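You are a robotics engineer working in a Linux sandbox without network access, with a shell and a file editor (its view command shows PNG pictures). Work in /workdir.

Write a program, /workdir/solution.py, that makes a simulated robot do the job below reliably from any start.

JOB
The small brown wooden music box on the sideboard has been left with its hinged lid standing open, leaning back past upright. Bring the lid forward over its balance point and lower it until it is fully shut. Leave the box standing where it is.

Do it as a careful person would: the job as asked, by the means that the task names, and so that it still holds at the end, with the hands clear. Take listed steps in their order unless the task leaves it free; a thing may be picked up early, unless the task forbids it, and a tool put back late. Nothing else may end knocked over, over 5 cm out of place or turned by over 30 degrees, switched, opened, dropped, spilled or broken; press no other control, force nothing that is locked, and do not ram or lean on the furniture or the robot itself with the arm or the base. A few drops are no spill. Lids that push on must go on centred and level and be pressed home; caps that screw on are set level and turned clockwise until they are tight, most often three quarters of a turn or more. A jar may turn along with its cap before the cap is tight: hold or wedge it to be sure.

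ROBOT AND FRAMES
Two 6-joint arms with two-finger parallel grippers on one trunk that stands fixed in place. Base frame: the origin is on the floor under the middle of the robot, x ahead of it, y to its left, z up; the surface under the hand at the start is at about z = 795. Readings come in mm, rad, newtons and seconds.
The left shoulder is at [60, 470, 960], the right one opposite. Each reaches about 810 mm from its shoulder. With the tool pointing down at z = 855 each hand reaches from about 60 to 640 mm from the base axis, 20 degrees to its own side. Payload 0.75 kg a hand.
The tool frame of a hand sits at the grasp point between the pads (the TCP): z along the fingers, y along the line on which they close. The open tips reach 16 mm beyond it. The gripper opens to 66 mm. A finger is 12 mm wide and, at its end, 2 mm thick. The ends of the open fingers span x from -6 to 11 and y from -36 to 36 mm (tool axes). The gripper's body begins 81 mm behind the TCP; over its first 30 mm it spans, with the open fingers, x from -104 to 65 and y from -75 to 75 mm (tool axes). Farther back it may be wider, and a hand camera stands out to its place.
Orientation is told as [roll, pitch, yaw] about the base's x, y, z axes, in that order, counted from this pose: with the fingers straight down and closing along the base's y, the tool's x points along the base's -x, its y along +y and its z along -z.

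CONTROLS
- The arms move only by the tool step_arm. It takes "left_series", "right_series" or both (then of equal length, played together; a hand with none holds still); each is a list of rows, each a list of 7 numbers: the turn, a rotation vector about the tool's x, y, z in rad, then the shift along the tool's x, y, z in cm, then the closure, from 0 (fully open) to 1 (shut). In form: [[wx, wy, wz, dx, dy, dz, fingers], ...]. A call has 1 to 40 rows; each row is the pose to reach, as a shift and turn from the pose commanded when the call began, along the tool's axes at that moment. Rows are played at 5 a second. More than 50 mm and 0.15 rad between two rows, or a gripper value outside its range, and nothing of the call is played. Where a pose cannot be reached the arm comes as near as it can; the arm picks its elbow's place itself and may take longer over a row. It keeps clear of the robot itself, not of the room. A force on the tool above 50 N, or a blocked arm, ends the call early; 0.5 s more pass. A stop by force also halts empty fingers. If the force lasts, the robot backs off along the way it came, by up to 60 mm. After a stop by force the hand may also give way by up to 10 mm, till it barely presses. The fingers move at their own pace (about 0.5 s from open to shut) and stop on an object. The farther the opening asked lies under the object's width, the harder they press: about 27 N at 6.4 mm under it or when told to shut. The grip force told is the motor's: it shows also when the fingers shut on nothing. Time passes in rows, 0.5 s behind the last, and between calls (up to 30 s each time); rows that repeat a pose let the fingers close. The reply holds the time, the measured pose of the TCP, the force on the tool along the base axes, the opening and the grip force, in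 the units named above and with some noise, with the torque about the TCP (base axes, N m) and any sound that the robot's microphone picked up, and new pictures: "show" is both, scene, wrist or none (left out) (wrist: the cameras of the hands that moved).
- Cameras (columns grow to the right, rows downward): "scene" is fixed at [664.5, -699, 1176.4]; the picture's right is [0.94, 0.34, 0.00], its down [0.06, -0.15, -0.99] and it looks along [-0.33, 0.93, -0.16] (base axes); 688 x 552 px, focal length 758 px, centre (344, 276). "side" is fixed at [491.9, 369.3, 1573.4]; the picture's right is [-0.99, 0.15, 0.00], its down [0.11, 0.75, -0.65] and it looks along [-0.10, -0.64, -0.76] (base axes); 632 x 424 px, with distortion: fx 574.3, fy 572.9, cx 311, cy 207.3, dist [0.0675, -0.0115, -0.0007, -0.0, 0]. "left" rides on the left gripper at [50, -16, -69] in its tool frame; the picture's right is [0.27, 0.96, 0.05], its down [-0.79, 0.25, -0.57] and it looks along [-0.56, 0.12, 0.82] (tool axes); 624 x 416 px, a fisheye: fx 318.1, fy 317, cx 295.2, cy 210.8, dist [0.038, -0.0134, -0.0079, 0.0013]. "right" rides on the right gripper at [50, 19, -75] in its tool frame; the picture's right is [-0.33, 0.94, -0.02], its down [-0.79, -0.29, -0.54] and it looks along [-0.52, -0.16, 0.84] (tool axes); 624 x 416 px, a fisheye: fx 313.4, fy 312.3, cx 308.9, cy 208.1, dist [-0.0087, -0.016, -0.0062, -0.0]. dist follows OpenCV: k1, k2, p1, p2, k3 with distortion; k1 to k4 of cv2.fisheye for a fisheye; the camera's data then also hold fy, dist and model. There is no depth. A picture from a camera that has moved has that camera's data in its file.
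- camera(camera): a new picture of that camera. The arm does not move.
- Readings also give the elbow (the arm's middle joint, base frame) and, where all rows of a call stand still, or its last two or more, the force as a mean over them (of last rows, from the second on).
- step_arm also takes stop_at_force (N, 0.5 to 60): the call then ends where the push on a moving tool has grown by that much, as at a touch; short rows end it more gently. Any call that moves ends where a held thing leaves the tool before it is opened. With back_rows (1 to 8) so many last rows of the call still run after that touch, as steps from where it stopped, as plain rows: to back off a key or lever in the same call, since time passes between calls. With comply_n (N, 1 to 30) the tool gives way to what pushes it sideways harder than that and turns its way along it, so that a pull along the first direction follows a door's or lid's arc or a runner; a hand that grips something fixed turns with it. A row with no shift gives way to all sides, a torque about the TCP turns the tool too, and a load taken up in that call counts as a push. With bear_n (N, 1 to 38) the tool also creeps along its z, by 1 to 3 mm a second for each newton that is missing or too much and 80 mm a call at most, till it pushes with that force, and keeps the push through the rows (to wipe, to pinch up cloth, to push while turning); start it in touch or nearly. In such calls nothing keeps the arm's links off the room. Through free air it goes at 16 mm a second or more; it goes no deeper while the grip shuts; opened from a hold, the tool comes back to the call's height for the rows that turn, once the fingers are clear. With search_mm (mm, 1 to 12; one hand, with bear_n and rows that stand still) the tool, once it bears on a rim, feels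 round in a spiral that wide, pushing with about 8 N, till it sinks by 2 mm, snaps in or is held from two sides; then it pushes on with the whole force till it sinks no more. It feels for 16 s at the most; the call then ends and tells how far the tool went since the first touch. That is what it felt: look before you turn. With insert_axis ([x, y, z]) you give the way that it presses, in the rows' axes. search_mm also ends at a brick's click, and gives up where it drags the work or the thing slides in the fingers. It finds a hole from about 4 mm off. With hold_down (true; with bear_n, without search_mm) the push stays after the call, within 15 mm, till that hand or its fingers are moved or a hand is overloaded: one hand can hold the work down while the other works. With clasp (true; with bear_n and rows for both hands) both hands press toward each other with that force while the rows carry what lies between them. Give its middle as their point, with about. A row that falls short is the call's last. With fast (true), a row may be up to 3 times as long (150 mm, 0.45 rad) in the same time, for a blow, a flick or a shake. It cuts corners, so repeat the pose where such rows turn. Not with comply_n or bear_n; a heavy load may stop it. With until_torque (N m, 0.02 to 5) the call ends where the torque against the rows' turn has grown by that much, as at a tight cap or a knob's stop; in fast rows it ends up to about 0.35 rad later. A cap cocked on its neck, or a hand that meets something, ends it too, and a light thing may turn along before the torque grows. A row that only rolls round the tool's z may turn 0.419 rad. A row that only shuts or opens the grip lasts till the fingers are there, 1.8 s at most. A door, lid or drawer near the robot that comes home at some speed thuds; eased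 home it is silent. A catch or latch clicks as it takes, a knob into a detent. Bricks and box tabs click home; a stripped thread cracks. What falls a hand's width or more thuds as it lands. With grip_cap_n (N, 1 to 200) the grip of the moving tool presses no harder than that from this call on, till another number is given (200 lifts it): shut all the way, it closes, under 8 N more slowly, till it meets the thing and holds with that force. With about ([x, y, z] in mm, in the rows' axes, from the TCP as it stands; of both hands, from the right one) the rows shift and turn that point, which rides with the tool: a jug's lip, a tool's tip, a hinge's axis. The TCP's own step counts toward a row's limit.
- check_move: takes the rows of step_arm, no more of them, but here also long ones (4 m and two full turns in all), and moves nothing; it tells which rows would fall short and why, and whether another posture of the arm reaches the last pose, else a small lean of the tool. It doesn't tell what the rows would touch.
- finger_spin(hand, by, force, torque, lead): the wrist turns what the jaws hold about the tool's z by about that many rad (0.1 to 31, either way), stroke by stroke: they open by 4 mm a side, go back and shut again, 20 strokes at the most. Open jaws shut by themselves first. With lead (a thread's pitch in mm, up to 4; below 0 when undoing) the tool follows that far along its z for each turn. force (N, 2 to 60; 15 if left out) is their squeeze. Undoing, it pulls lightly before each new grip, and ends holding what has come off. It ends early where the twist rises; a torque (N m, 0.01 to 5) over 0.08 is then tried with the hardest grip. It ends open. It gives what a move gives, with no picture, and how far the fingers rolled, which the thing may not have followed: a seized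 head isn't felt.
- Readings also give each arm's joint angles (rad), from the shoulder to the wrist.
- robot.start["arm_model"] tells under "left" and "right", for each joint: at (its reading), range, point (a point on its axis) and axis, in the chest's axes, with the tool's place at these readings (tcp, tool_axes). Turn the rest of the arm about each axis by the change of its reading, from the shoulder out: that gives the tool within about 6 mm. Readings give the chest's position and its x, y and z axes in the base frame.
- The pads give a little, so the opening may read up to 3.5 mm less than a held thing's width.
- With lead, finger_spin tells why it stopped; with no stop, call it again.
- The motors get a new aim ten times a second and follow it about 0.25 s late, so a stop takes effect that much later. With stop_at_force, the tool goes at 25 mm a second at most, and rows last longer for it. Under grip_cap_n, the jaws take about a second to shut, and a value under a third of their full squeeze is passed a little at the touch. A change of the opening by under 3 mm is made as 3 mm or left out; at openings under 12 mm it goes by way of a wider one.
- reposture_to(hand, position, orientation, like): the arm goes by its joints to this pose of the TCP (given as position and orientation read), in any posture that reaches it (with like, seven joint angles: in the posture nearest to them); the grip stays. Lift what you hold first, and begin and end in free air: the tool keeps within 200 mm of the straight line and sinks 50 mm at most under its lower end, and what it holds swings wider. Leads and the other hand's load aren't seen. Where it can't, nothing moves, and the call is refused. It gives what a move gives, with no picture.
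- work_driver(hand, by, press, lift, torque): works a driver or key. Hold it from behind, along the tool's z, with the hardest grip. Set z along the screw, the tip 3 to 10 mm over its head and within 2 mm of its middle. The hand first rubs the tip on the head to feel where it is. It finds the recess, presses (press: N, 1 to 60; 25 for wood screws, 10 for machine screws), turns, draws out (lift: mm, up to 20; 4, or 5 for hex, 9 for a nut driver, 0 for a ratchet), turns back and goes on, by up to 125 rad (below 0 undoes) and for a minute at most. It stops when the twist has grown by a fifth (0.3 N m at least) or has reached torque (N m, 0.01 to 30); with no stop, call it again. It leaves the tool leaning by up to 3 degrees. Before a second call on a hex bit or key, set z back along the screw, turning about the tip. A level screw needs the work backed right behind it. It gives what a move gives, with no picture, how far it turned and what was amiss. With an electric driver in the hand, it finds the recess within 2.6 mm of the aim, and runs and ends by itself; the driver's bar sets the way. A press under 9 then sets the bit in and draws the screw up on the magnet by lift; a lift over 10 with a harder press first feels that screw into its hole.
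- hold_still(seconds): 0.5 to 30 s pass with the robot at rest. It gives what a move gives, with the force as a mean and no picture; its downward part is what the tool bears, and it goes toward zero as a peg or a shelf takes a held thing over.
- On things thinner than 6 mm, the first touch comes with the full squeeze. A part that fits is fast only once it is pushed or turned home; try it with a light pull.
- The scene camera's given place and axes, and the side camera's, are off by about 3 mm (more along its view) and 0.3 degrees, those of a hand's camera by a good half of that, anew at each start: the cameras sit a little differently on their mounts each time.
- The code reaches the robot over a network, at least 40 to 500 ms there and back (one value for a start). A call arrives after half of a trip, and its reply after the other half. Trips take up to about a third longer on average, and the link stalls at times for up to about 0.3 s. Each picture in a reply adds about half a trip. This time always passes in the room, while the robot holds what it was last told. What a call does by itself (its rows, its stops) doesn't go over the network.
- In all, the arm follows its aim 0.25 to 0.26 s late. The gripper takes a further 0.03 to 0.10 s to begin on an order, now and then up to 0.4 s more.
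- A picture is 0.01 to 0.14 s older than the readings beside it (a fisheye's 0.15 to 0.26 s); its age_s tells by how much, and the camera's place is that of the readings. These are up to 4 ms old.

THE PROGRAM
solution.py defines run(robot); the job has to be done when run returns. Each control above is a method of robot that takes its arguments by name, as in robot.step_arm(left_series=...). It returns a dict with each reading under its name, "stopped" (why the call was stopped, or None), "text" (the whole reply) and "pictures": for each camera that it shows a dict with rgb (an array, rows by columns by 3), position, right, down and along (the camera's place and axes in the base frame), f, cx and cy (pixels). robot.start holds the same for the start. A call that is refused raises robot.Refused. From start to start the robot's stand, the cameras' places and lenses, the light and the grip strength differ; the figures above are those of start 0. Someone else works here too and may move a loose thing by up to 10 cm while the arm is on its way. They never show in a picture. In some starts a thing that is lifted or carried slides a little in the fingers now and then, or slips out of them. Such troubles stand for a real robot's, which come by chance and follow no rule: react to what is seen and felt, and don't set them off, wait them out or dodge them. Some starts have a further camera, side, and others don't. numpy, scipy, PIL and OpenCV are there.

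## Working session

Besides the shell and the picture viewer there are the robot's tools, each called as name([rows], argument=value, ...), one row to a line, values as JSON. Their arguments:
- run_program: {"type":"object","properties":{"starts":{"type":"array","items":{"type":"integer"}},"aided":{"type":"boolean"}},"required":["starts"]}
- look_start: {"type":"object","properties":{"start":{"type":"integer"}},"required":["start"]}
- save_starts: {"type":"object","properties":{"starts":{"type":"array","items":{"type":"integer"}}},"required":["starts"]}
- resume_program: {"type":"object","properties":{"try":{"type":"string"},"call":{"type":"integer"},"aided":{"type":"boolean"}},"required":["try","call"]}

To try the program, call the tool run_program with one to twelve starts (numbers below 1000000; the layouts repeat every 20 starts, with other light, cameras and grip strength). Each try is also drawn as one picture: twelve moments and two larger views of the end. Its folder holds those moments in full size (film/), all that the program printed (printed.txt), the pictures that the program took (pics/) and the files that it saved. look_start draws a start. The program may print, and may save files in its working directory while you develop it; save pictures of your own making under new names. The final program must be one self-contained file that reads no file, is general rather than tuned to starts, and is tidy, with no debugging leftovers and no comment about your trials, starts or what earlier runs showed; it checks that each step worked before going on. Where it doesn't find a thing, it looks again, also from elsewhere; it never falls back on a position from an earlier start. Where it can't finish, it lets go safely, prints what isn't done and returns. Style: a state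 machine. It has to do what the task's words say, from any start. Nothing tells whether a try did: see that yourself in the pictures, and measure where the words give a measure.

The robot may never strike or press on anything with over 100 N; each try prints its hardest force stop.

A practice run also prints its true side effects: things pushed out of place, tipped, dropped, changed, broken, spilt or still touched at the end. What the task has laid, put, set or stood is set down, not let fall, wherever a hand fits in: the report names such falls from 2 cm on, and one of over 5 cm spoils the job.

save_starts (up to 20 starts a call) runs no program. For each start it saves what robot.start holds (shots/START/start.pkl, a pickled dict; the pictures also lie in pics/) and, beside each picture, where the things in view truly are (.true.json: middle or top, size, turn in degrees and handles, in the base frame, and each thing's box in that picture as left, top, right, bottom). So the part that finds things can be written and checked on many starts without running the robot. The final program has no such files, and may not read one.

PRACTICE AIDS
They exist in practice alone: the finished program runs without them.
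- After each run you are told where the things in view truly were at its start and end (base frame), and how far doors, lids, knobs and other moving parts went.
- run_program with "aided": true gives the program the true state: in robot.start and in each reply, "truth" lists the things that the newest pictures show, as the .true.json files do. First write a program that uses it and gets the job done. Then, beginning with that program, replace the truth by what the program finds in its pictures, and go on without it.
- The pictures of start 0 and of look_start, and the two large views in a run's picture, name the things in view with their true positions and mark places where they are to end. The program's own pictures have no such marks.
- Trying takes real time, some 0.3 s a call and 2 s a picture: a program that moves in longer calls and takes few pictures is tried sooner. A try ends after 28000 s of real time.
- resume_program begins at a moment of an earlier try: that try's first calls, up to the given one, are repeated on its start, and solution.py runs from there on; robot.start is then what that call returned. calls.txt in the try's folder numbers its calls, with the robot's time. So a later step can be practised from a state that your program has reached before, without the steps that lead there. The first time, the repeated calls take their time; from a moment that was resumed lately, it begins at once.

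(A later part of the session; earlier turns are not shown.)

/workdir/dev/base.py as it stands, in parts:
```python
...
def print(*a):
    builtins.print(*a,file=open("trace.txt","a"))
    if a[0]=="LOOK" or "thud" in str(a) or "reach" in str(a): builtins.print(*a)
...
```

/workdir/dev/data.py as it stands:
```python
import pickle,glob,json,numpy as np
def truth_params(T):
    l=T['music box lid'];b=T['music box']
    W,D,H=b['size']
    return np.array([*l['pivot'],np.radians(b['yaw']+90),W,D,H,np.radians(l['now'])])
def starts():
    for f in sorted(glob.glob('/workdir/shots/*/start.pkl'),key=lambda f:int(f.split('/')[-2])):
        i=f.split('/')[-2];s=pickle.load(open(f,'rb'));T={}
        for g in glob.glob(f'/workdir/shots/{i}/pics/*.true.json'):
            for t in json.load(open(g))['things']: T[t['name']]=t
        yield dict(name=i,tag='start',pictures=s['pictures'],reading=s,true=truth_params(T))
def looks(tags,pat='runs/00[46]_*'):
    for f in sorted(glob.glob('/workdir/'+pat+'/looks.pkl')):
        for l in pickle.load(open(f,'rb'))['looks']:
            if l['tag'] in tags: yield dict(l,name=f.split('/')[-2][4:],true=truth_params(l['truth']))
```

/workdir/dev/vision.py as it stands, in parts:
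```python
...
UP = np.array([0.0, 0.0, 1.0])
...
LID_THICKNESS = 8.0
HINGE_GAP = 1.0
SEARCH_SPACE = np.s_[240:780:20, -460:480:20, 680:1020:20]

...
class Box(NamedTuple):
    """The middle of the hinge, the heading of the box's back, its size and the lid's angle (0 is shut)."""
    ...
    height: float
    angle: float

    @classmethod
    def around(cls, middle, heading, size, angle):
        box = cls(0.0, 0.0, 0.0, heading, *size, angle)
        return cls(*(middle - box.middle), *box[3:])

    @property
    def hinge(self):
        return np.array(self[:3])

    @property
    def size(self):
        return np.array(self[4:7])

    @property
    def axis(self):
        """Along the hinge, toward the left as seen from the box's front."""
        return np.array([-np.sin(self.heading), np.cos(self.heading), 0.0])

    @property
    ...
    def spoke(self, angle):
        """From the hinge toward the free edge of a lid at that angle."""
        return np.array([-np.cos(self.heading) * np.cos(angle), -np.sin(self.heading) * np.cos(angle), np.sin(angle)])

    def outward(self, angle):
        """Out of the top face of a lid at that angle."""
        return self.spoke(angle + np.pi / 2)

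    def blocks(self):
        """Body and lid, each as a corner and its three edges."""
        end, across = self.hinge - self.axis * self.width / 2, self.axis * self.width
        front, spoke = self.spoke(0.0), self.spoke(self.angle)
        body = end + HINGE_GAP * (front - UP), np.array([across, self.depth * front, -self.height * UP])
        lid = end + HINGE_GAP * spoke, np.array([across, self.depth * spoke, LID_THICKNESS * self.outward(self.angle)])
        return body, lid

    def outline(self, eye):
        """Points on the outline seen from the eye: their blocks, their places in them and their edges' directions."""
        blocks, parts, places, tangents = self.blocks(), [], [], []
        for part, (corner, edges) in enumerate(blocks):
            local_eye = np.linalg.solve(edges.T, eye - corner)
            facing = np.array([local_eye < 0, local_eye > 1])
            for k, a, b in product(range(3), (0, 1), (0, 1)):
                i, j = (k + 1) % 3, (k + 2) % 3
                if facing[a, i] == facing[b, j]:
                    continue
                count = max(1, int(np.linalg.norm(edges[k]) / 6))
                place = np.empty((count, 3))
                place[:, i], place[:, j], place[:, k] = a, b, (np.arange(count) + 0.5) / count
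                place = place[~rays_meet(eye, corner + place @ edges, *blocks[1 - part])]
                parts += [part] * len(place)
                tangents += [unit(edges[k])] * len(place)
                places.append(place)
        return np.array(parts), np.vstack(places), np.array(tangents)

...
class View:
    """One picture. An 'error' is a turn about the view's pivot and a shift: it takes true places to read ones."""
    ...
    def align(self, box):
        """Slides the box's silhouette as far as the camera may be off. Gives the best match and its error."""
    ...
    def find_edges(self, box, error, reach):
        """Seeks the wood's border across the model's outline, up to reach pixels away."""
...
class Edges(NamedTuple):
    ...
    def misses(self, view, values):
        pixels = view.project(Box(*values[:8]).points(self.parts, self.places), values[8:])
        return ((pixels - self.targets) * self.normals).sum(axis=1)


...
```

View /tmp/m.png

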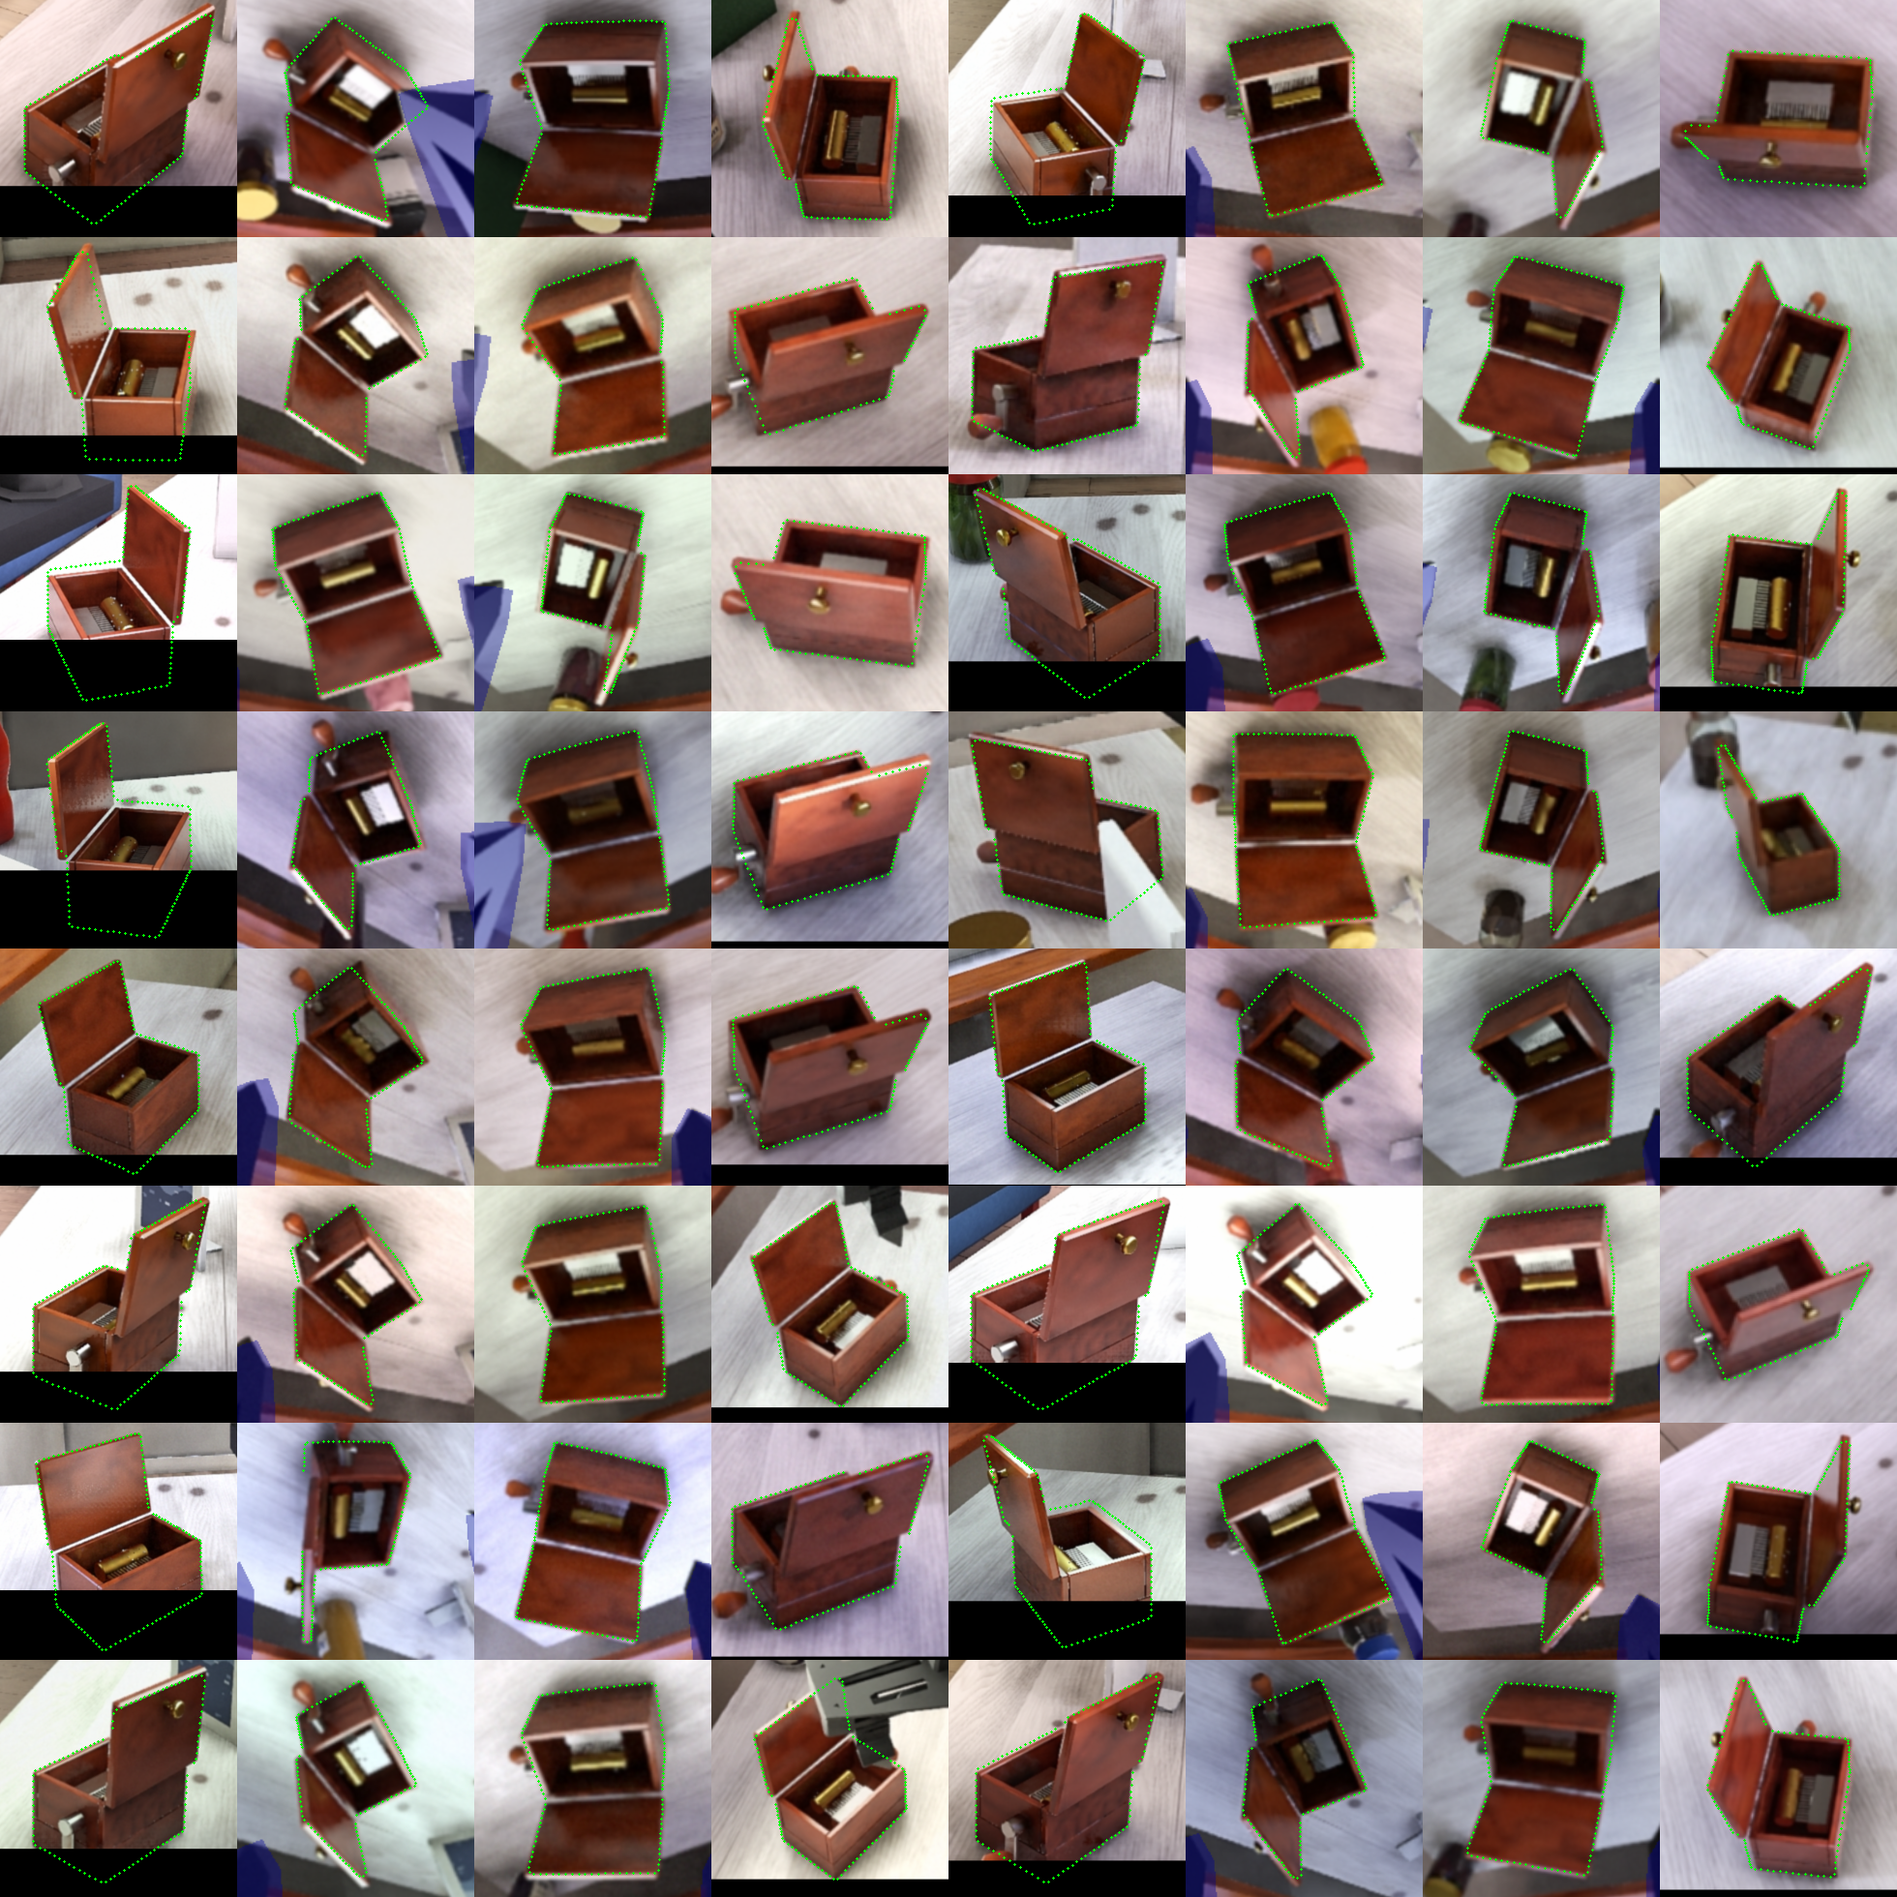

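```bash
cd /workdir; cat > dev/calib.py <<'E'
import sys;sys.path.insert(0,'dev')
from tv import *
import vision
from scipy.optimize import least_squares
# extra: lid thickness, lid radial start, lid extra length, lid extra width, lid normal offset, body dW,dD,dH, body top gap
X=np.array([8,1,0,0,0,0,0,0,1.])
def blocks(s):
    f,sp=s.spoke(0.),s.spoke(s.angle);o=s.outward(s.angle)
    wb,wl=s.width+X[5],s.width+X[3]
    return (s.hinge-s.axis*wb/2+f-UP*X[8],np.array([s.axis*wb,(s.depth+X[6])*f,-(s.height+X[7])*UP])),(s.hinge-s.axis*wl/2+X[1]*sp+X[4]*o,np.array([s.axis*wl,(s.depth+X[2])*sp,X[0]*o]))
Box.blocks=blocks
out=[]
for l in looks(['survey']):
    X[:]=[8,1,0,0,0,0,0,0,1.];X0=X.copy()
    views=[View(c,p,l['reading']) for c,p in l['pictures'].items()]
    b=Box(*l['true']);E=np.array([v.align(b)[1] for v in views])
    for reach in (12,8,5,4,3):
        ed=[v.find_edges(b,e,reach) for v,e in zip(views,E)]
        def res(z):
            X[:]=z[:9];EE=z[9:].reshape(-1,6)
            return np.concatenate([e.misses(v,np.r_[b,q]) for e,v,q in zip(ed,views,EE)]+[q/v.spread for v,q in zip(views,EE)]+[(X-X0)/4])
        z=least_squares(res,np.r_[X,E.ravel()],loss='soft_l1',x_scale='jac',max_nfev=12).x;X[:]=z[:9];E=z[9:].reshape(-1,6)
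    print(l['name'],b.width,X,[round(v.find_edges(b,e,3).agreement,2).item() for v,e in zip(views,E)],*[np.r_[np.degrees(e[:3]),e[3:]] for e in E[:3]]);out.append(X.copy())
print(np.median(out,0))
E
python3 dev/calib.py & python3 dev/tv.py start > /tmp/a.txt; wait; cat /tmp/a.txt
```

```text
start17 142.0 [ 8.   3.   5.4  3.8  1.  -1.8  0.1 -0.5  3.5] [0.76, 0.78, 0.87, 0.79] [ 0.1 -0.3  0.1  2.1 -0.6  0.2] [ 1.7 -1.8  5.   1.4  4.1 -3.5] [ 1.  -3.2 -0.6 -0.9 -2.  -6.9]
start27 122.0 [10.2  2.   1.3 -3.8 -1.9 -7.4 -1.8 -1.9  1.9] [0.44, 0.81, 0.9, 0.8] [ -0.   -0.8   0.1  -4.3 -11.3  -0.8] [-2.5 -1.   1.9 -2.3 -5.1  3.7] [ -1.4  -0.8  -0.1 -12.2   4.7   1.4]
start38 138.0 [ 8.6 -3.8  9.2  3.   0.3 -3.1 -1.4 -1.9  7.7] [0.48, 0.77, 0.6, 0.82] [ 0.4 -0.2  0.1  0.9 -0.6  0. ] [-2.4 -3.6  0.7  2.2 -5.9 -9.9] [ -1.3  -9.1  -3.2 -25.1   6.  -33.6]
start9 132.0 [ 8.8 -3.2  9.8  3.8  1.  -1.7 -2.5  3.9  5.4] [0.52, 0.82, 0.81, 0.87] [ 0.2  0.1  0.1 -0.3  1.2 -0.4] [  3.   -0.7  -5.   -1.8  10.3 -19.4] [ -4.7   4.2   0.6  10.9   3.8 -13.8]
start120 133.0 [ 8.8 -0.7  7.7  0.1  0.6 -3.6 -1.1  0.5  2.3] [0.84, 0.77, 0.86, 0.78] [-0.2  0.1  0.3 -2.7  0.3  3.4] [-0.9 -4.  -0.8 -5.6 -1.5 -5.1] [ 0.7  0.4  3.8 -3.   0.7 -4. ]
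start121 125.0 [ 8.8  2.7  3.9  1.5 -0.1 -2.3 -0.3 -1.7  2.6] [0.74, 0.78, 0.87, 0.93] [-0.1  0.2  0.2  0.5 -1.2  1.9] [ -1.8  -4.2   0.4   0.5   8.1 -12.2] [-1.1  1.9 -1.9 -1.5  0.3  2.9]
start122 141.0 [ 8.8  0.9  9.1  2.2  0.7 -1.5 -0.4 -0.6  2. ] [0.65, 0.91, 0.91, 0.92] [ 0.1  0.1 -0.2 -0.5  1.9 -0. ] [-0.1 -1.6  2.8  3.1 -0.7  2.7] [-2.2  0.7  2.6  1.2  0.1 -3.3]
start124 121.0 [ 9.   2.2 -0.3  1.7 -0.9 -2.3  0.3 -4.4  5.3] [0.68, 0.66, 0.84, 0.75] [ 0.   0.3 -0.   1.9  5.4 -2.4] [  0.1  -0.8  -4.9  -7.2   2.6 -15.8] [-1.3  2.8  1.4 13.5  1.3  0.6]
start125 119.0 [ 7.3  3.6  6.2  3.3 -0.7 -3.7 -1.6 -0.9  2.1] [0.71, 0.83, 0.77, 0.8] [ 0.  -0.1 -0.3 -0.9  4.3  1.2] [ 0.  -2.9  1.8  7.8  2.5 -3.2] [ -3.7  -1.3  -0.2 -17.6  -1.3 -21.7]
start126 136.0 [ 5.4  0.2  4.   1.9  2.8 -3.4 -3.  -3.3  3. ] [0.91, 0.81, 0.94, 0.58] [  0.1   0.4  -0.1  -4.  -10.4  -0.3] [ -0.5  -6.    2.3 -14.3  -1.6  -3.5] [ 0.7 -0.  -0.8  4.2 -2.5 16.1]
start128 133.0 [ 6.7  2.7  6.9  3.2  2.8 -0.8 -0.9 -1.3  0.7] [0.72, 0.9, 0.83, 0.63] [ 0.7 -0.2  0.1  0.6 -4.2  4.2] [ -2.6   0.4   0.5  -0.1  -7.3 -10.1] [ -5.4  -2.3   0.1 -24.3   1.2 -17. ]
start131 134.0 [ 6.   1.6  3.7  3.6  1.8 -2.1 -1.6 -3.5  2.1] [0.8, 0.94, 0.94, 0.81] [-0.1  0.3 -0.1 -0.4 -0.9 -2.9] [-0.5  6.6 -0.3 11.7 -2.3 10.5] [ -4.5   1.    2.2 -14.    5.1  -7.4]
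start132 125.0 [ 8.2  2.9  5.4  0.2  0.3 -1.7 -0.5 -1.4  0.4] [0.9, 0.8, 0.95, 0.91] [-0.3  0.   0.2  1.  -1.3 -1.5] [ 0.4 -0.8  2.4 -3.9  1.1  7.6] [  4.7  -3.8  -3.2  -1.7   4.3 -13.3]
start134 138.0 [ 5.2 -0.4 10.1  1.8  2.4 -7.2 -0.4 -0.4  4.9] [0.66, 0.77, 0.83, 0.66] [  0.3   0.8  -0.4   2.2 -15.6  -0.2] [  0.   -5.4   1.4  -6.    0.3 -13.2] [-2.1  1.3 -4.   8.9  9.4 -1.5]
start136 141.0 [ 6.9  0.3  7.4  2.8  2.8 -0.9 -2.5  0.   3.8] [0.47, 0.78, 0.64, 0.8] [ -1.   -0.3   0.9 -11.1  -8.9 -17.7] [ 0.5  0.9  3.2  1.5 -3.6  1.4] [ -0.7  -3.2  -1.2 -14.9  -0.6 -29.9]
start139 120.0 [ 7.3  2.2  4.7  2.4  1.1 -1.8 -1.8 -0.3  2.9] [0.81, 0.89, 0.89, 0.79] [ 0.2  0.3 -0.2 -2.8 -0.1  2. ] [  1.3  -0.3  -2.4 -16.6  -3.4  -3.5] [-1.6  0.9 -3.1  9.7  4.3 -0.3]
[ 8.1  1.8  5.8  2.3  0.9 -2.2 -1.2 -1.1  2.8]
0 start [ 6.8 -4.5  4.   1.   1.   2.6 -3.7 -4.3] sure sc 0.52 ri 0.08 le 0.32 si 0.57 1.44 1.7s
1 start [  3.  -19.   12.2   0.3  -4.2  -1.8  -8.3  -3. ] UNSURE sc 0.42 ri 0.01 le 0.44 si 0.81 1.59 2.0s
2 start [ 4.5 -7.7 -5.  -0.9 -1.5  1.3 -6.   5.4] sure sc 0.60 ri 0.00 le 0.11 si 0.80 1.45 2.0s
3 start [  8.1  -5.9  19.6  -0.8  -5.4 -13.9  -7.7  -2.4] sure sc 0.46 ri 0.24 le 0.30 si 0.57 1.50 1.8s
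4 start [ 0.3 -0.4  1.8 -0.9 -0.9  0.3  5.3  0.4] sure sc 0.71 ri 0.33 le 0.59 si 0.75 2.31 1.8s
5 start [ -66.8  -51.   -10.4 -179.    -1.2   -1.3   -8.3 -100.8] sure sc 0.92 ri 0.28 le 0.83 si 0.61 2.46 2.0s
6 start [ 1.  11.6  0.  -1.3 -2.6  4.3 -4.1 -2.5] sure sc 0.54 ri 0.14 le 0.33 si 0.66 1.58 1.9s
7 start [ 2.7  0.3  1.8  0.2 -1.4 -0.1 -0.6  1.5] sure sc 0.65 ri 0.66 le 0.36 si 0.74 2.38 1.9s
8 start [ -2.1  -1.8  11.    3.9  -8.1  -9.3 -16.3   3.4] UNSURE sc 0.39 ri 0.26 le 0.11 si 0.40 1.10 1.7s
9 start [ 0.9  6.  -9.3 -0.7 -0.7  5.1 -5.3  1.5] UNSURE sc 0.42 ri 0.18 le 0.23 si 0.84 1.59 1.7s
10 start [-100.    15.9   -3.3  179.3   -2.6   -0.2   -1.6   -1. ] sure sc 0.46 ri 0.25 le 0.51 si 0.35 1.54 1.4s
11 start [-1.8  8.1  3.6 -1.6 -2.6 -1.  -2.9  0.6] UNSURE sc 0.73 ri 0.15 le 0.26 si 0.37 1.45 1.2s
12 start [ 2.2  3.8 -0.2  0.1 -1.5  1.8  0.6  0.7] sure sc 0.60 ri 0.50 le 0.32 si 0.72 2.09 1.2s
13 start [  3.1  -2.8   7.2   0.3  -7.9   3.8 -10.9  -3.3] sure sc 0.53 ri 0.00 le 0.29 si 0.71 1.49 1.2s
14 start [ 1.3 -6.8  3.2 -0.4 -3.7  0.7 -3.8 -0.4] sure sc 0.56 ri 0.12 le 0.37 si 0.76 1.73 1.2s
15 start [-0.1 -3.7 -2.3  1.  -3.3  5.9 -6.8  0.2] sure sc 0.49 ri 0.43 le 0.29 si 0.76 1.91 1.2s
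16 start [  5.7  -7.6  11.8  -0.2  -7.2  -6.6 -22.5   3.4] sure sc 0.46 ri 0.05 le 0.19 si 0.66 1.21 1.2s
17 start [-0.9 -1.1  2.2  1.  -0.9 -1.2 -0.3  2.1] sure sc 0.74 ri 0.06 le 0.22 si 0.72 1.71 1.2s
18 start [-51.5 -19.7 -31.8  89.3 -34.2   1.6  -7.2   6.6] UNSURE sc 0.60 ri 0.08 le 0.43 si 0.42 1.38 1.2s
19 start [-0.6 -7.7  3.  -0.4 -2.  -1.5 -0.6 -2.9] sure sc 0.84 ri 0.69 le 0.56 si 0.74 2.81 1.2s
120 start [-3.1  9.7  3.1  0.9 -7.6  3.4 -3.6  0.1] sure sc 0.64 ri 0.20 le 0.31 si 0.70 1.78 1.2s
121 start [-5.8  4.6 -0.7 -0.3 -1.6  0.5 -0.5  2. ] sure sc 0.63 ri 0.05 le 0.36 si 0.88 1.86 1.2s
122 start [ 2.2  5.  -4.3 -1.4 -1.4  5.5 -4.8 -3.4] sure sc 0.49 ri 0.14 le 0.44 si 0.78 1.72 1.2s
123 start [ 7.1 -0.7  1.   1.3 -3.8  5.1 -5.9  0.3] sure sc 0.48 ri 0.18 le 0.28 si 0.70 1.58 1.2s
124 start [ 2.2  3.4  0.8 -0.3 -0.1 -0.1 -1.1  0.8] sure sc 0.71 ri 0.18 le 0.38 si 0.72 1.95 1.2s
125 start [ 5.5 -4.5  6.4  0.6 -4.  -0.5 -0.3  1.3] sure sc 0.51 ri 0.22 le 0.41 si 0.79 1.87 1.2s
126 start [-0.8 -7.9  0.6 -0.7 -1.4 -0.9 -1.7 -1.3] sure sc 0.85 ri 0.00 le 0.24 si 0.70 1.77 1.2s
127 start [-4.1 -3.2 -7.6 -0.4 -0.7  2.4  3.   0.6] sure sc 0.66 ri 0.09 le 0.36 si 0.85 1.91 1.2s
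128 start [ 5.2  0.6  1.5  0.2 -2.1  3.3 -3.5 -1. ] sure sc 0.49 ri 0.26 le 0.40 si 0.69 1.78 1.2s
129 start [ 1.4 -8.4 12.4  0.6 -1.9  1.  -4.  -2.8] sure sc 0.52 ri 0.23 le 0.26 si 0.61 1.51 1.2s
130 start [-88.8  -7.  -13.7 179.7 -19.6   1.2  -1.4  -2.5] UNSURE sc 0.36 ri 0.19 le 0.30 si 0.62 1.36 1.2s
131 start [-39.3 -37.3 -50.5  82.4 -26.8  -0.6  -4.2 -11.7] sure sc 0.27 ri 0.50 le 0.00 si 0.54 1.23 1.2s
132 start [-1.7  4.   6.6  0.1 -2.8  1.9  0.3 -2. ] sure sc 0.78 ri 0.38 le 0.41 si 0.78 2.30 1.2s
133 start [ 7.  -3.1  5.7 -0.1 -0.3  2.1 -2.3 -1.6] sure sc 0.49 ri 0.30 le 0.28 si 0.74 1.71 1.2s
134 start [ -0.2   6.9  -2.7   0.  -10.9   0.8  -1.5   0.8] sure sc 0.50 ri 0.24 le 0.20 si 0.71 1.63 1.2s
135 start [ 1.6 -5.7  3.7  0.7 -1.1  1.2  1.1 -1.2] sure sc 0.56 ri 0.58 le 0.54 si 0.82 2.47 1.2s
136 start [-0.9 -0.3  1.5 -0.2 -2.2 -0.5 -0.3  0.7] sure sc 0.36 ri 0.10 le 0.58 si 0.76 1.76 1.3s
137 start [ -2.2  -7.4   7.1  -0.4 -12.2   2.6  -7.1  -0.1] UNSURE sc 0.32 ri 0.12 le 0.18 si 0.65 1.18 1.3s
138 start [-5.8 -0.2  1.8  0.2 -1.5 -3.   1.4  2.1] sure sc 0.58 ri 0.01 le 0.16 si 0.80 1.52 1.3s
139 start [-1.3 -3.9  5.7 -1.1 -1.5 -1.3 -0.7 -2.6] sure sc 0.63 ri 0.43 le 0.49 si 0.63 2.16 1.2s
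rms [26.  12.3 11.6 52.7  8.6  3.7  6.2 16.2] mean [-7.7 -3.7 -0.1  8.8 -4.9  0.4 -3.7 -2.9]
```

```bash
cd /workdir; python3 - <<'E'
s=open('dev/vision.py').read()
s=s.replace("HINGE_GAP = 1.0\n","LID_OVERHANG_FRONT = 7.5\nLID_OVERHANG_SIDE = 2.0\nHINGE_GAP = 1.5\n")
a=s.index("        end, across = self.hinge");b=s.index("    def outline")
s=s[:a]+'''        front, spoke, lid_width = self.spoke(0.0), self.spoke(self.angle), self.width + 2 * LID_OVERHANG_SIDE
        body = np.array([self.width * self.axis, self.depth * front, -self.height * UP])
        lid = np.array([lid_width * self.axis, self.lid_length * spoke, LID_THICKNESS * self.outward(self.angle)])
        return ((self.hinge - body[0] / 2 + HINGE_GAP * (front - UP), body),
                (self.hinge - lid[0] / 2 + HINGE_GAP * spoke, lid))

'''+s[b:]
s=s.replace('''    @property
    def axis(self):''','''    @property
    def lid_length(self):
        return self.depth + LID_OVERHANG_FRONT

    @property
    def axis(self):''')
open('dev/vision.py','w').write(s)
E
export OMP_NUM_THREADS=1 OPENBLAS_NUM_THREADS=1; (python3 dev/tv.py survey | cut -c1-130; python3 dev/tv.py survey side | cut -c1-130; python3 dev/tv.py survey side scene | tail -1 ) > /tmp/b.txt & python3 dev/tv.py start side > /tmp/a.txt; wait; cat /tmp/b.txt /tmp/a.txt
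```

```text
start17 survey [ 3.   0.1  2.   0.8 -1.3 -0.3 -1.4 -0. ] sure sc 0.77 ri 0.75 le 0.88 si 0.77 3.13 1.3s [ 1.3 -2.4 -1.2  0.4 -0.7 
start27 survey [ 1.2 -5.1 -0.3  0.3 -3.1 -1.9 -1.8 -0.5] sure sc 0.48 ri 0.80 le 0.92 si 0.88 3.05 1.2s [-0.5  0.4 -0.4 -1.5 -0.2 
start38 survey [ 5.2  5.2 33.9  1.  -8.7 -7.6 -4.3 -5.1] sure sc 0.21 ri 0.80 le 0.70 si 0.68 2.30 1.2s [ 1.9 -0.3 -3.4  0.5 -4.5 
start9 survey [ 1.   8.5 -7.6 -0.1 -1.2  0.6  1.  -0. ] sure sc 0.50 ri 0.72 le 0.84 si 0.88 2.84 1.2s [-4.6  3.   0.8  3.7 -4.3 -
start120 survey [-0.2 -1.2 -1.5  0.7 -2.  -0.3 -0.5  0.1] sure sc 0.85 ri 0.77 le 0.88 si 0.80 3.26 1.3s [ 1.2  0.6  3.4  1.8 -0.3
start121 survey [-1.4 -0.8 -3.3  0.1 -2.2 -0.4 -2.6 -0.3] sure sc 0.74 ri 0.80 le 0.85 si 0.92 3.26 1.3s [-1.1  1.7 -1.7 -1.8  0.8
start122 survey [ 0.2  0.3 -0.2 -0.1 -1.8  0.6 -1.1 -0.2] sure sc 0.64 ri 0.90 le 0.91 si 0.92 3.35 1.3s [-2.1  0.7  2.6  1.  -1.3
start124 survey [ -0.1   2.1 -10.   -0.4  -1.7  -0.8  -6.2   0.8] sure sc 0.69 ri 0.66 le 0.82 si 0.67 2.78 1.3s [-1.4  1.5  2.6  
start125 survey [ 0.4  1.9 -2.9  0.3 -2.6 -0.7 -1.9 -0.9] sure sc 0.58 ri 0.82 le 0.79 si 0.84 2.97 1.3s [-2.6  0.5 -1.4 -5.6 -4.6
start126 survey [-8.   0.9 -5.3 -0.6 -2.8 -2.3 -2.4  0.5] sure sc 0.88 ri 0.86 le 0.93 si 0.74 3.35 1.3s [-1.  -2.  -0.   1.5  1.5
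start128 survey [ 3.   0.2 -1.5  0.3 -0.4 -0.2 -1.8  0.4] sure sc 0.71 ri 0.87 le 0.78 si 0.78 3.09 1.3s [-4.5  1.1 -0.5 -6.8  0.1
start131 survey [-5.2 -4.3 -5.   0.  -1.5 -1.3 -3.9  0.4] sure sc 0.78 ri 0.91 le 0.87 si 0.81 3.31 1.3s [-4.   1.4  2.5 -5.9  5.3
start132 survey [ 1.5 -0.9  2.4  0.6 -1.9 -0.9 -1.3 -0.7] sure sc 0.87 ri 0.79 le 0.92 si 0.91 3.40 1.3s [  5.6  -3.   -3.2   1.4 
start134 survey [ 0.9  2.2 -4.4 -0.2 -3.3  1.5 -0.7 -0.3] sure sc 0.68 ri 0.72 le 0.74 si 0.71 2.81 1.2s [-1.6  0.3 -2.9  0.5  1.6
start136 survey [-1.1 -5.  -4.9  0.3 -2.1 -1.2  0.6  0.7] sure sc 0.48 ri 0.71 le 0.66 si 0.80 2.60 1.3s [ 0.6 -0.6 -1.3 -2.7  1.5
start139 survey [-4.3 -0.7 -0.  -0.3 -2.  -1.6 -0.5  0.2] sure sc 0.82 ri 0.87 le 0.85 si 0.78 3.30 1.3s [-1.1 -0.2 -1.6  2.9 -0.5
rms [3.2 3.4 9.5 0.5 3.  2.2 2.5 1.4] mean [-0.2  0.2 -0.5  0.2 -2.4 -1.  -1.8 -0.3]
start17 survey [ 5.4  0.6 -1.8  0.7 -1.6  1.  -2.9 -0.7] sure sc 0.77 ri 0.76 le 0.89 2.39 1.8s [ 1.2 -2.5 -1.4 -0.4 -0.3 -3. ] [ 
start27 survey [ 2.  -1.  -4.3  0.2 -1.4 -0.3 -2.9 -0.5] sure sc 0.57 ri 0.81 le 0.91 2.27 1.0s [-0.9  0.2 -0.6 -0.5 -4.7 -3.8] [-
start38 survey [ 5.4 -8.8 -0.3  0.1 -2.1 -0.7 -3.8 -0.3] sure sc 0.55 ri 0.82 le 0.63 1.97 1.0s [ 0.8 -2.1 -1.  -1.4 -0.9 -1. ] [-
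start9 survey [-0.7 11.7 -8.7 -0.6 -3.7 -0.6  0.8  0.4] sure sc 0.51 ri 0.72 le 0.84 1.99 1.0s [-5.4  2.8  0.9  1.3 -1.1 -7.4] [ 1
start120 survey [-0.6  1.  -0.9  1.  -2.  -0.7 -1.   0.4] sure sc 0.85 ri 0.76 le 0.88 2.45 1.0s [ 1.2  0.6  3.2  2.3 -1.6 -3.5] [
start121 survey [-1.9  2.2 -6.  -0.1 -1.8  0.3 -2.  -0.2] sure sc 0.75 ri 0.79 le 0.86 2.36 1.0s [-1.5  1.3 -1.7 -2.  -1.1  2.7] [
start122 survey [ 1.2 -1.1 -2.3 -0.  -1.3  1.  -0.4 -0.1] sure sc 0.64 ri 0.90 le 0.91 2.43 1.0s [-2.1  0.6  2.6  0.5 -0.7 -1.1] [
start124 survey [ -1.8   0.9 -10.8  -0.5  -2.1  -1.1  -6.2   0.9] sure sc 0.69 ri 0.65 le 0.82 2.12 1.0s [-1.4  1.3  2.7  1.7 -0.9
start125 survey [-0.9 -0.6 -0.7  0.1 -2.7 -1.  -3.1 -0.9] sure sc 0.58 ri 0.83 le 0.79 2.14 1.0s [-2.3  0.6 -1.1 -5.7 -3.4 -8.1] [
start126 survey [-8.8  3.9 -8.  -0.5 -2.2 -1.2 -2.6  0.7] sure sc 0.89 ri 0.87 le 0.93 2.63 1.0s [-1.5 -2.3 -0.2  2.3 -0.2  5.8] [
start128 survey [ 2.  -0.7 -7.3  0.4  0.1  0.2 -1.5 -0.6] sure sc 0.71 ri 0.87 le 0.79 2.32 1.0s [-5.   0.4 -0.4 -8.2  2.8 -0.5] [
start131 survey [-9.1 -4.8 -8.9  0.2 -1.4 -0.9 -4.   1.2] sure sc 0.79 ri 0.91 le 0.85 2.49 1.0s [-3.9  0.6  2.5 -5.8  5.1 -4. ] [
start132 survey [ 0.   1.8  1.4  0.8 -2.4 -1.1 -1.8 -1.1] sure sc 0.87 ri 0.79 le 0.92 2.52 1.0s [ 5.4 -3.1 -3.3  1.9  0.5 -8.6] [
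start134 survey [ 1.4  2.7 -7.1 -0.3 -3.   2.2  0.  -0.2] sure sc 0.68 ri 0.72 le 0.75 2.10 1.0s [-2.   0.  -3.   0.   2.1 -0.2] [
start136 survey [ -2.6   1.7 -11.    0.5   2.   -5.8  -3.5   0.3] sure sc 0.52 ri 0.61 le 0.78 1.86 1.0s [ 0.4 -0.9 -1.3 -0.8 -5.6
start139 survey [-3.6  0.8 -1.6 -0.6 -2.2 -0.7 -0.8  0.3] sure sc 0.82 ri 0.88 le 0.87 2.55 1.0s [-1.6 -0.3 -1.7  2.2 -0.1 -2.8] [
rms [4.  4.2 6.3 0.5 2.2 1.7 2.8 0.6] mean [-0.8  0.7 -4.9  0.1 -1.7 -0.6 -2.2 -0. ]
rms [34.2 24.  23.  44.6 13.5  8.2  6.   2.1] mean [  7.    8.6 -10.8  11.2  -4.9  -2.2  -1.9  -0.6]
0 start [ 5.6  5.7  0.1  1.6  2.5  2.4 -5.9 -3.1] UNSURE sc 0.55 ri 0.07 le 0.34 0.93 1.0s
1 start [-20.2 -12.7 -42.8  90.8 -21.5  -8.4  -0.3   8.3] UNSURE sc 0.49 ri 0.06 le 0.42 0.92 0.9s
2 start [-52.   63.  -32.  179.9 -40.6 -28.  -20.3   0.5] UNSURE sc 0.52 ri 0.00 le 0.33 0.83 0.9s
3 start [ 48.9  32.5  37.3  51.9 -44.1  -7.9 -12.2 -15.9] UNSURE sc 0.20 ri 0.45 le 0.20 0.70 0.9s
4 start [-1.3  1.4 -7.  -0.7  0.1 -2.   0.1 -0.5] sure sc 0.82 ri 0.39 le 0.60 1.77 0.9s
5 start [-5.  -2.3  1.   0.4 -1.5 -2.  -1.3  0.8] sure sc 0.77 ri 0.16 le 0.52 1.43 0.9s
6 start [ 0.8  3.1  0.2 -0.3 -2.2  0.1 -1.9 -1. ] UNSURE sc 0.71 ri 0.15 le 0.35 1.18 0.9s
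7 start [-0.3 -0.8  1.5  0.2 -3.5  0.2 -0.   0.2] sure sc 0.67 ri 0.64 le 0.34 1.64 1.0s
8 start [-10.  -56.  -45.2  -0.3 -10.3  -0.2   1.9  -1.3] UNSURE sc 0.58 ri 0.05 le 0.13 0.72 1.0s
9 start [ 120.5 -161.1   30.3 -174.3  -11.5   -7.    -6.3   -4.4] UNSURE sc 0.09 ri 0.33 le 0.00 0.40 1.0s
10 start [-98.5   9.6  -3.4 179.5   0.6   0.6  -0.6   1.3] sure sc 0.46 ri 0.24 le 0.50 1.17 1.0s
11 start [ 29.7  66.4  62.6  -0.8 -19.6 -13.9 -11.6  -0.1] UNSURE sc 0.75 ri 0.00 le 0.05 0.78 1.0s
12 start [-86.6   8.2  -3.3 179.9  -3.3   0.7  -2.  -45.4] UNSURE sc 0.40 ri 0.44 le 0.35 1.12 1.0s
13 start [ -1.3  17.7   4.    0.5 -25.8   0.1 -16.3   0.1] UNSURE sc 0.54 ri 0.00 le 0.32 0.81 1.0s
14 start [ -4.8   7.7   0.2 -12.9 -26.7  -0.2 -16.2   1.9] UNSURE sc 0.41 ri 0.16 le 0.05 0.52 0.9s
15 start [ -70.8  -28.1   -9.1 -178.7   -0.7  -12.3  -19.1  -89. ] UNSURE sc 0.19 ri 0.58 le 0.43 0.99 0.9s
16 start [ 15.4  36.8  31.3  -0.7 -37.7 -22.7  -9.8  -0.5] UNSURE sc 0.46 ri 0.00 le 0.15 0.55 0.9s
17 start [ 14.9 -59.3  45.9   0.6 -15.3 -10.2  -8.9  -0.1] UNSURE sc 0.80 ri 0.20 le 0.00 0.95 0.9s
18 start [-81.5   3.1  -4.8  90.3 -43.7  -3.3  -1.4  17.6] UNSURE sc 0.61 ri 0.08 le 0.41 0.98 0.9s
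19 start [-0.4 -0.9 -2.4 -0.4 -0.7 -0.6  0.4  0.3] sure sc 0.95 ri 0.68 le 0.54 2.16 1.0s
120 start [ 5.7  1.9  3.3  1.2 -2.4 -0.1 -1.7 -0.3] UNSURE sc 0.85 ri 0.22 le 0.33 1.22 1.0s
121 start [-9.4  8.  -9.7 -0.1 -1.2  1.9 -1.1  0.2] UNSURE sc 0.75 ri 0.02 le 0.37 1.04 1.1s
122 start [-1.8 12.6 -0.  -0.3 -4.3 -1.  -6.2 -0. ] UNSURE sc 0.66 ri 0.15 le 0.44 1.17 1.8s
123 start [ 3.9 -6.9 -7.5 -0.4 -0.5  2.  -1.  -0.1] UNSURE sc 0.72 ri 0.44 le 0.26 1.40 1.0s
124 start [-0.6  2.9 -7.8 -0.3 -1.1 -1.7 -5.7  1.3] UNSURE sc 0.69 ri 0.07 le 0.37 1.11 1.0s
125 start [ 3.1 -8.2  6.9  1.1 -8.5 -1.8 -6.  -0.2] UNSURE sc 0.64 ri 0.22 le 0.38 1.21 1.0s
126 start [-4.  -3.3 -2.2 -0.3 -1.5 -3.8 -2.1  1.9] UNSURE sc 0.91 ri 0.00 le 0.24 1.13 1.0s
127 start [ 12.6 -32.5 -28.7   0.2   5.7   5.1   2.3  -0.6] UNSURE sc 0.82 ri 0.08 le 0.35 1.24 1.0s
128 start [ 5.1 -4.  -7.3  0.5  1.4 -0.6 -0.5 -0.2] sure sc 0.71 ri 0.28 le 0.47 1.44 1.0s
129 start [  2.  -16.7  13.6   0.3  -4.   -3.4 -16.9  -0.2] UNSURE sc 0.71 ri 0.19 le 0.23 1.03 1.0s
130 start [-113.9   12.1  -15.7  179.   -29.2  -33.2  -25.5  -19.5] UNSURE sc 0.32 ri 0.13 le 0.28 0.65 1.0s
131 start [-19.4 -70.5 -36.2  38.7 -25.7 -20.6 -11.  -10.3] UNSURE sc 0.49 ri 0.21 le 0.00 0.66 1.0s
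132 start [ -85.8    4.8    2.  -179.8   -1.1   -1.    -0.6   14.9] UNSURE sc 0.63 ri 0.27 le 0.36 1.22 1.0s
133 start [ 36.5 -46.5  22.   -0.9 -15.1  -9.4 -22.   -0.3] UNSURE sc 0.66 ri 0.38 le 0.28 1.11 1.0s
134 start [ 8.3 -9.2  5.3  0.2 -4.4 -1.8 -9.  -0.3] UNSURE sc 0.68 ri 0.16 le 0.34 1.03 1.0s
135 start [-1.5 -1.3  3.4 -0.2 -2.2 -1.2 -1.6 -0.4] sure sc 0.72 ri 0.58 le 0.54 1.80 1.0s
136 start [-4.   2.1 -5.   0.3 -2.3 -3.8 -3.2  0.5] sure sc 0.50 ri 0.10 le 0.59 1.18 1.0s
137 start [-36.1  67.9   6.4 -38.4 -30.8 -22.1 -21.6   9.2] UNSURE sc 0.49 ri 0.00 le 0.15 0.58 1.0s
138 start [ 179.9 -215.4  -13.   128.4  -14.3   -5.5   -6.9    3. ] UNSURE sc 0.26 ri 0.29 le 0.00 0.53 1.7s
139 start [-5.8 -3.5 -2.3 -0.9  0.  -4.   0.9  0. ] sure sc 0.78 ri 0.48 le 0.48 1.70 1.0s
rms [51.6 51.2 21.3 81.  17.8 10.2 10.2 16.9] mean [ -5.6  -9.3  -0.2  13.4 -11.2  -5.5  -6.8  -3.3]
```

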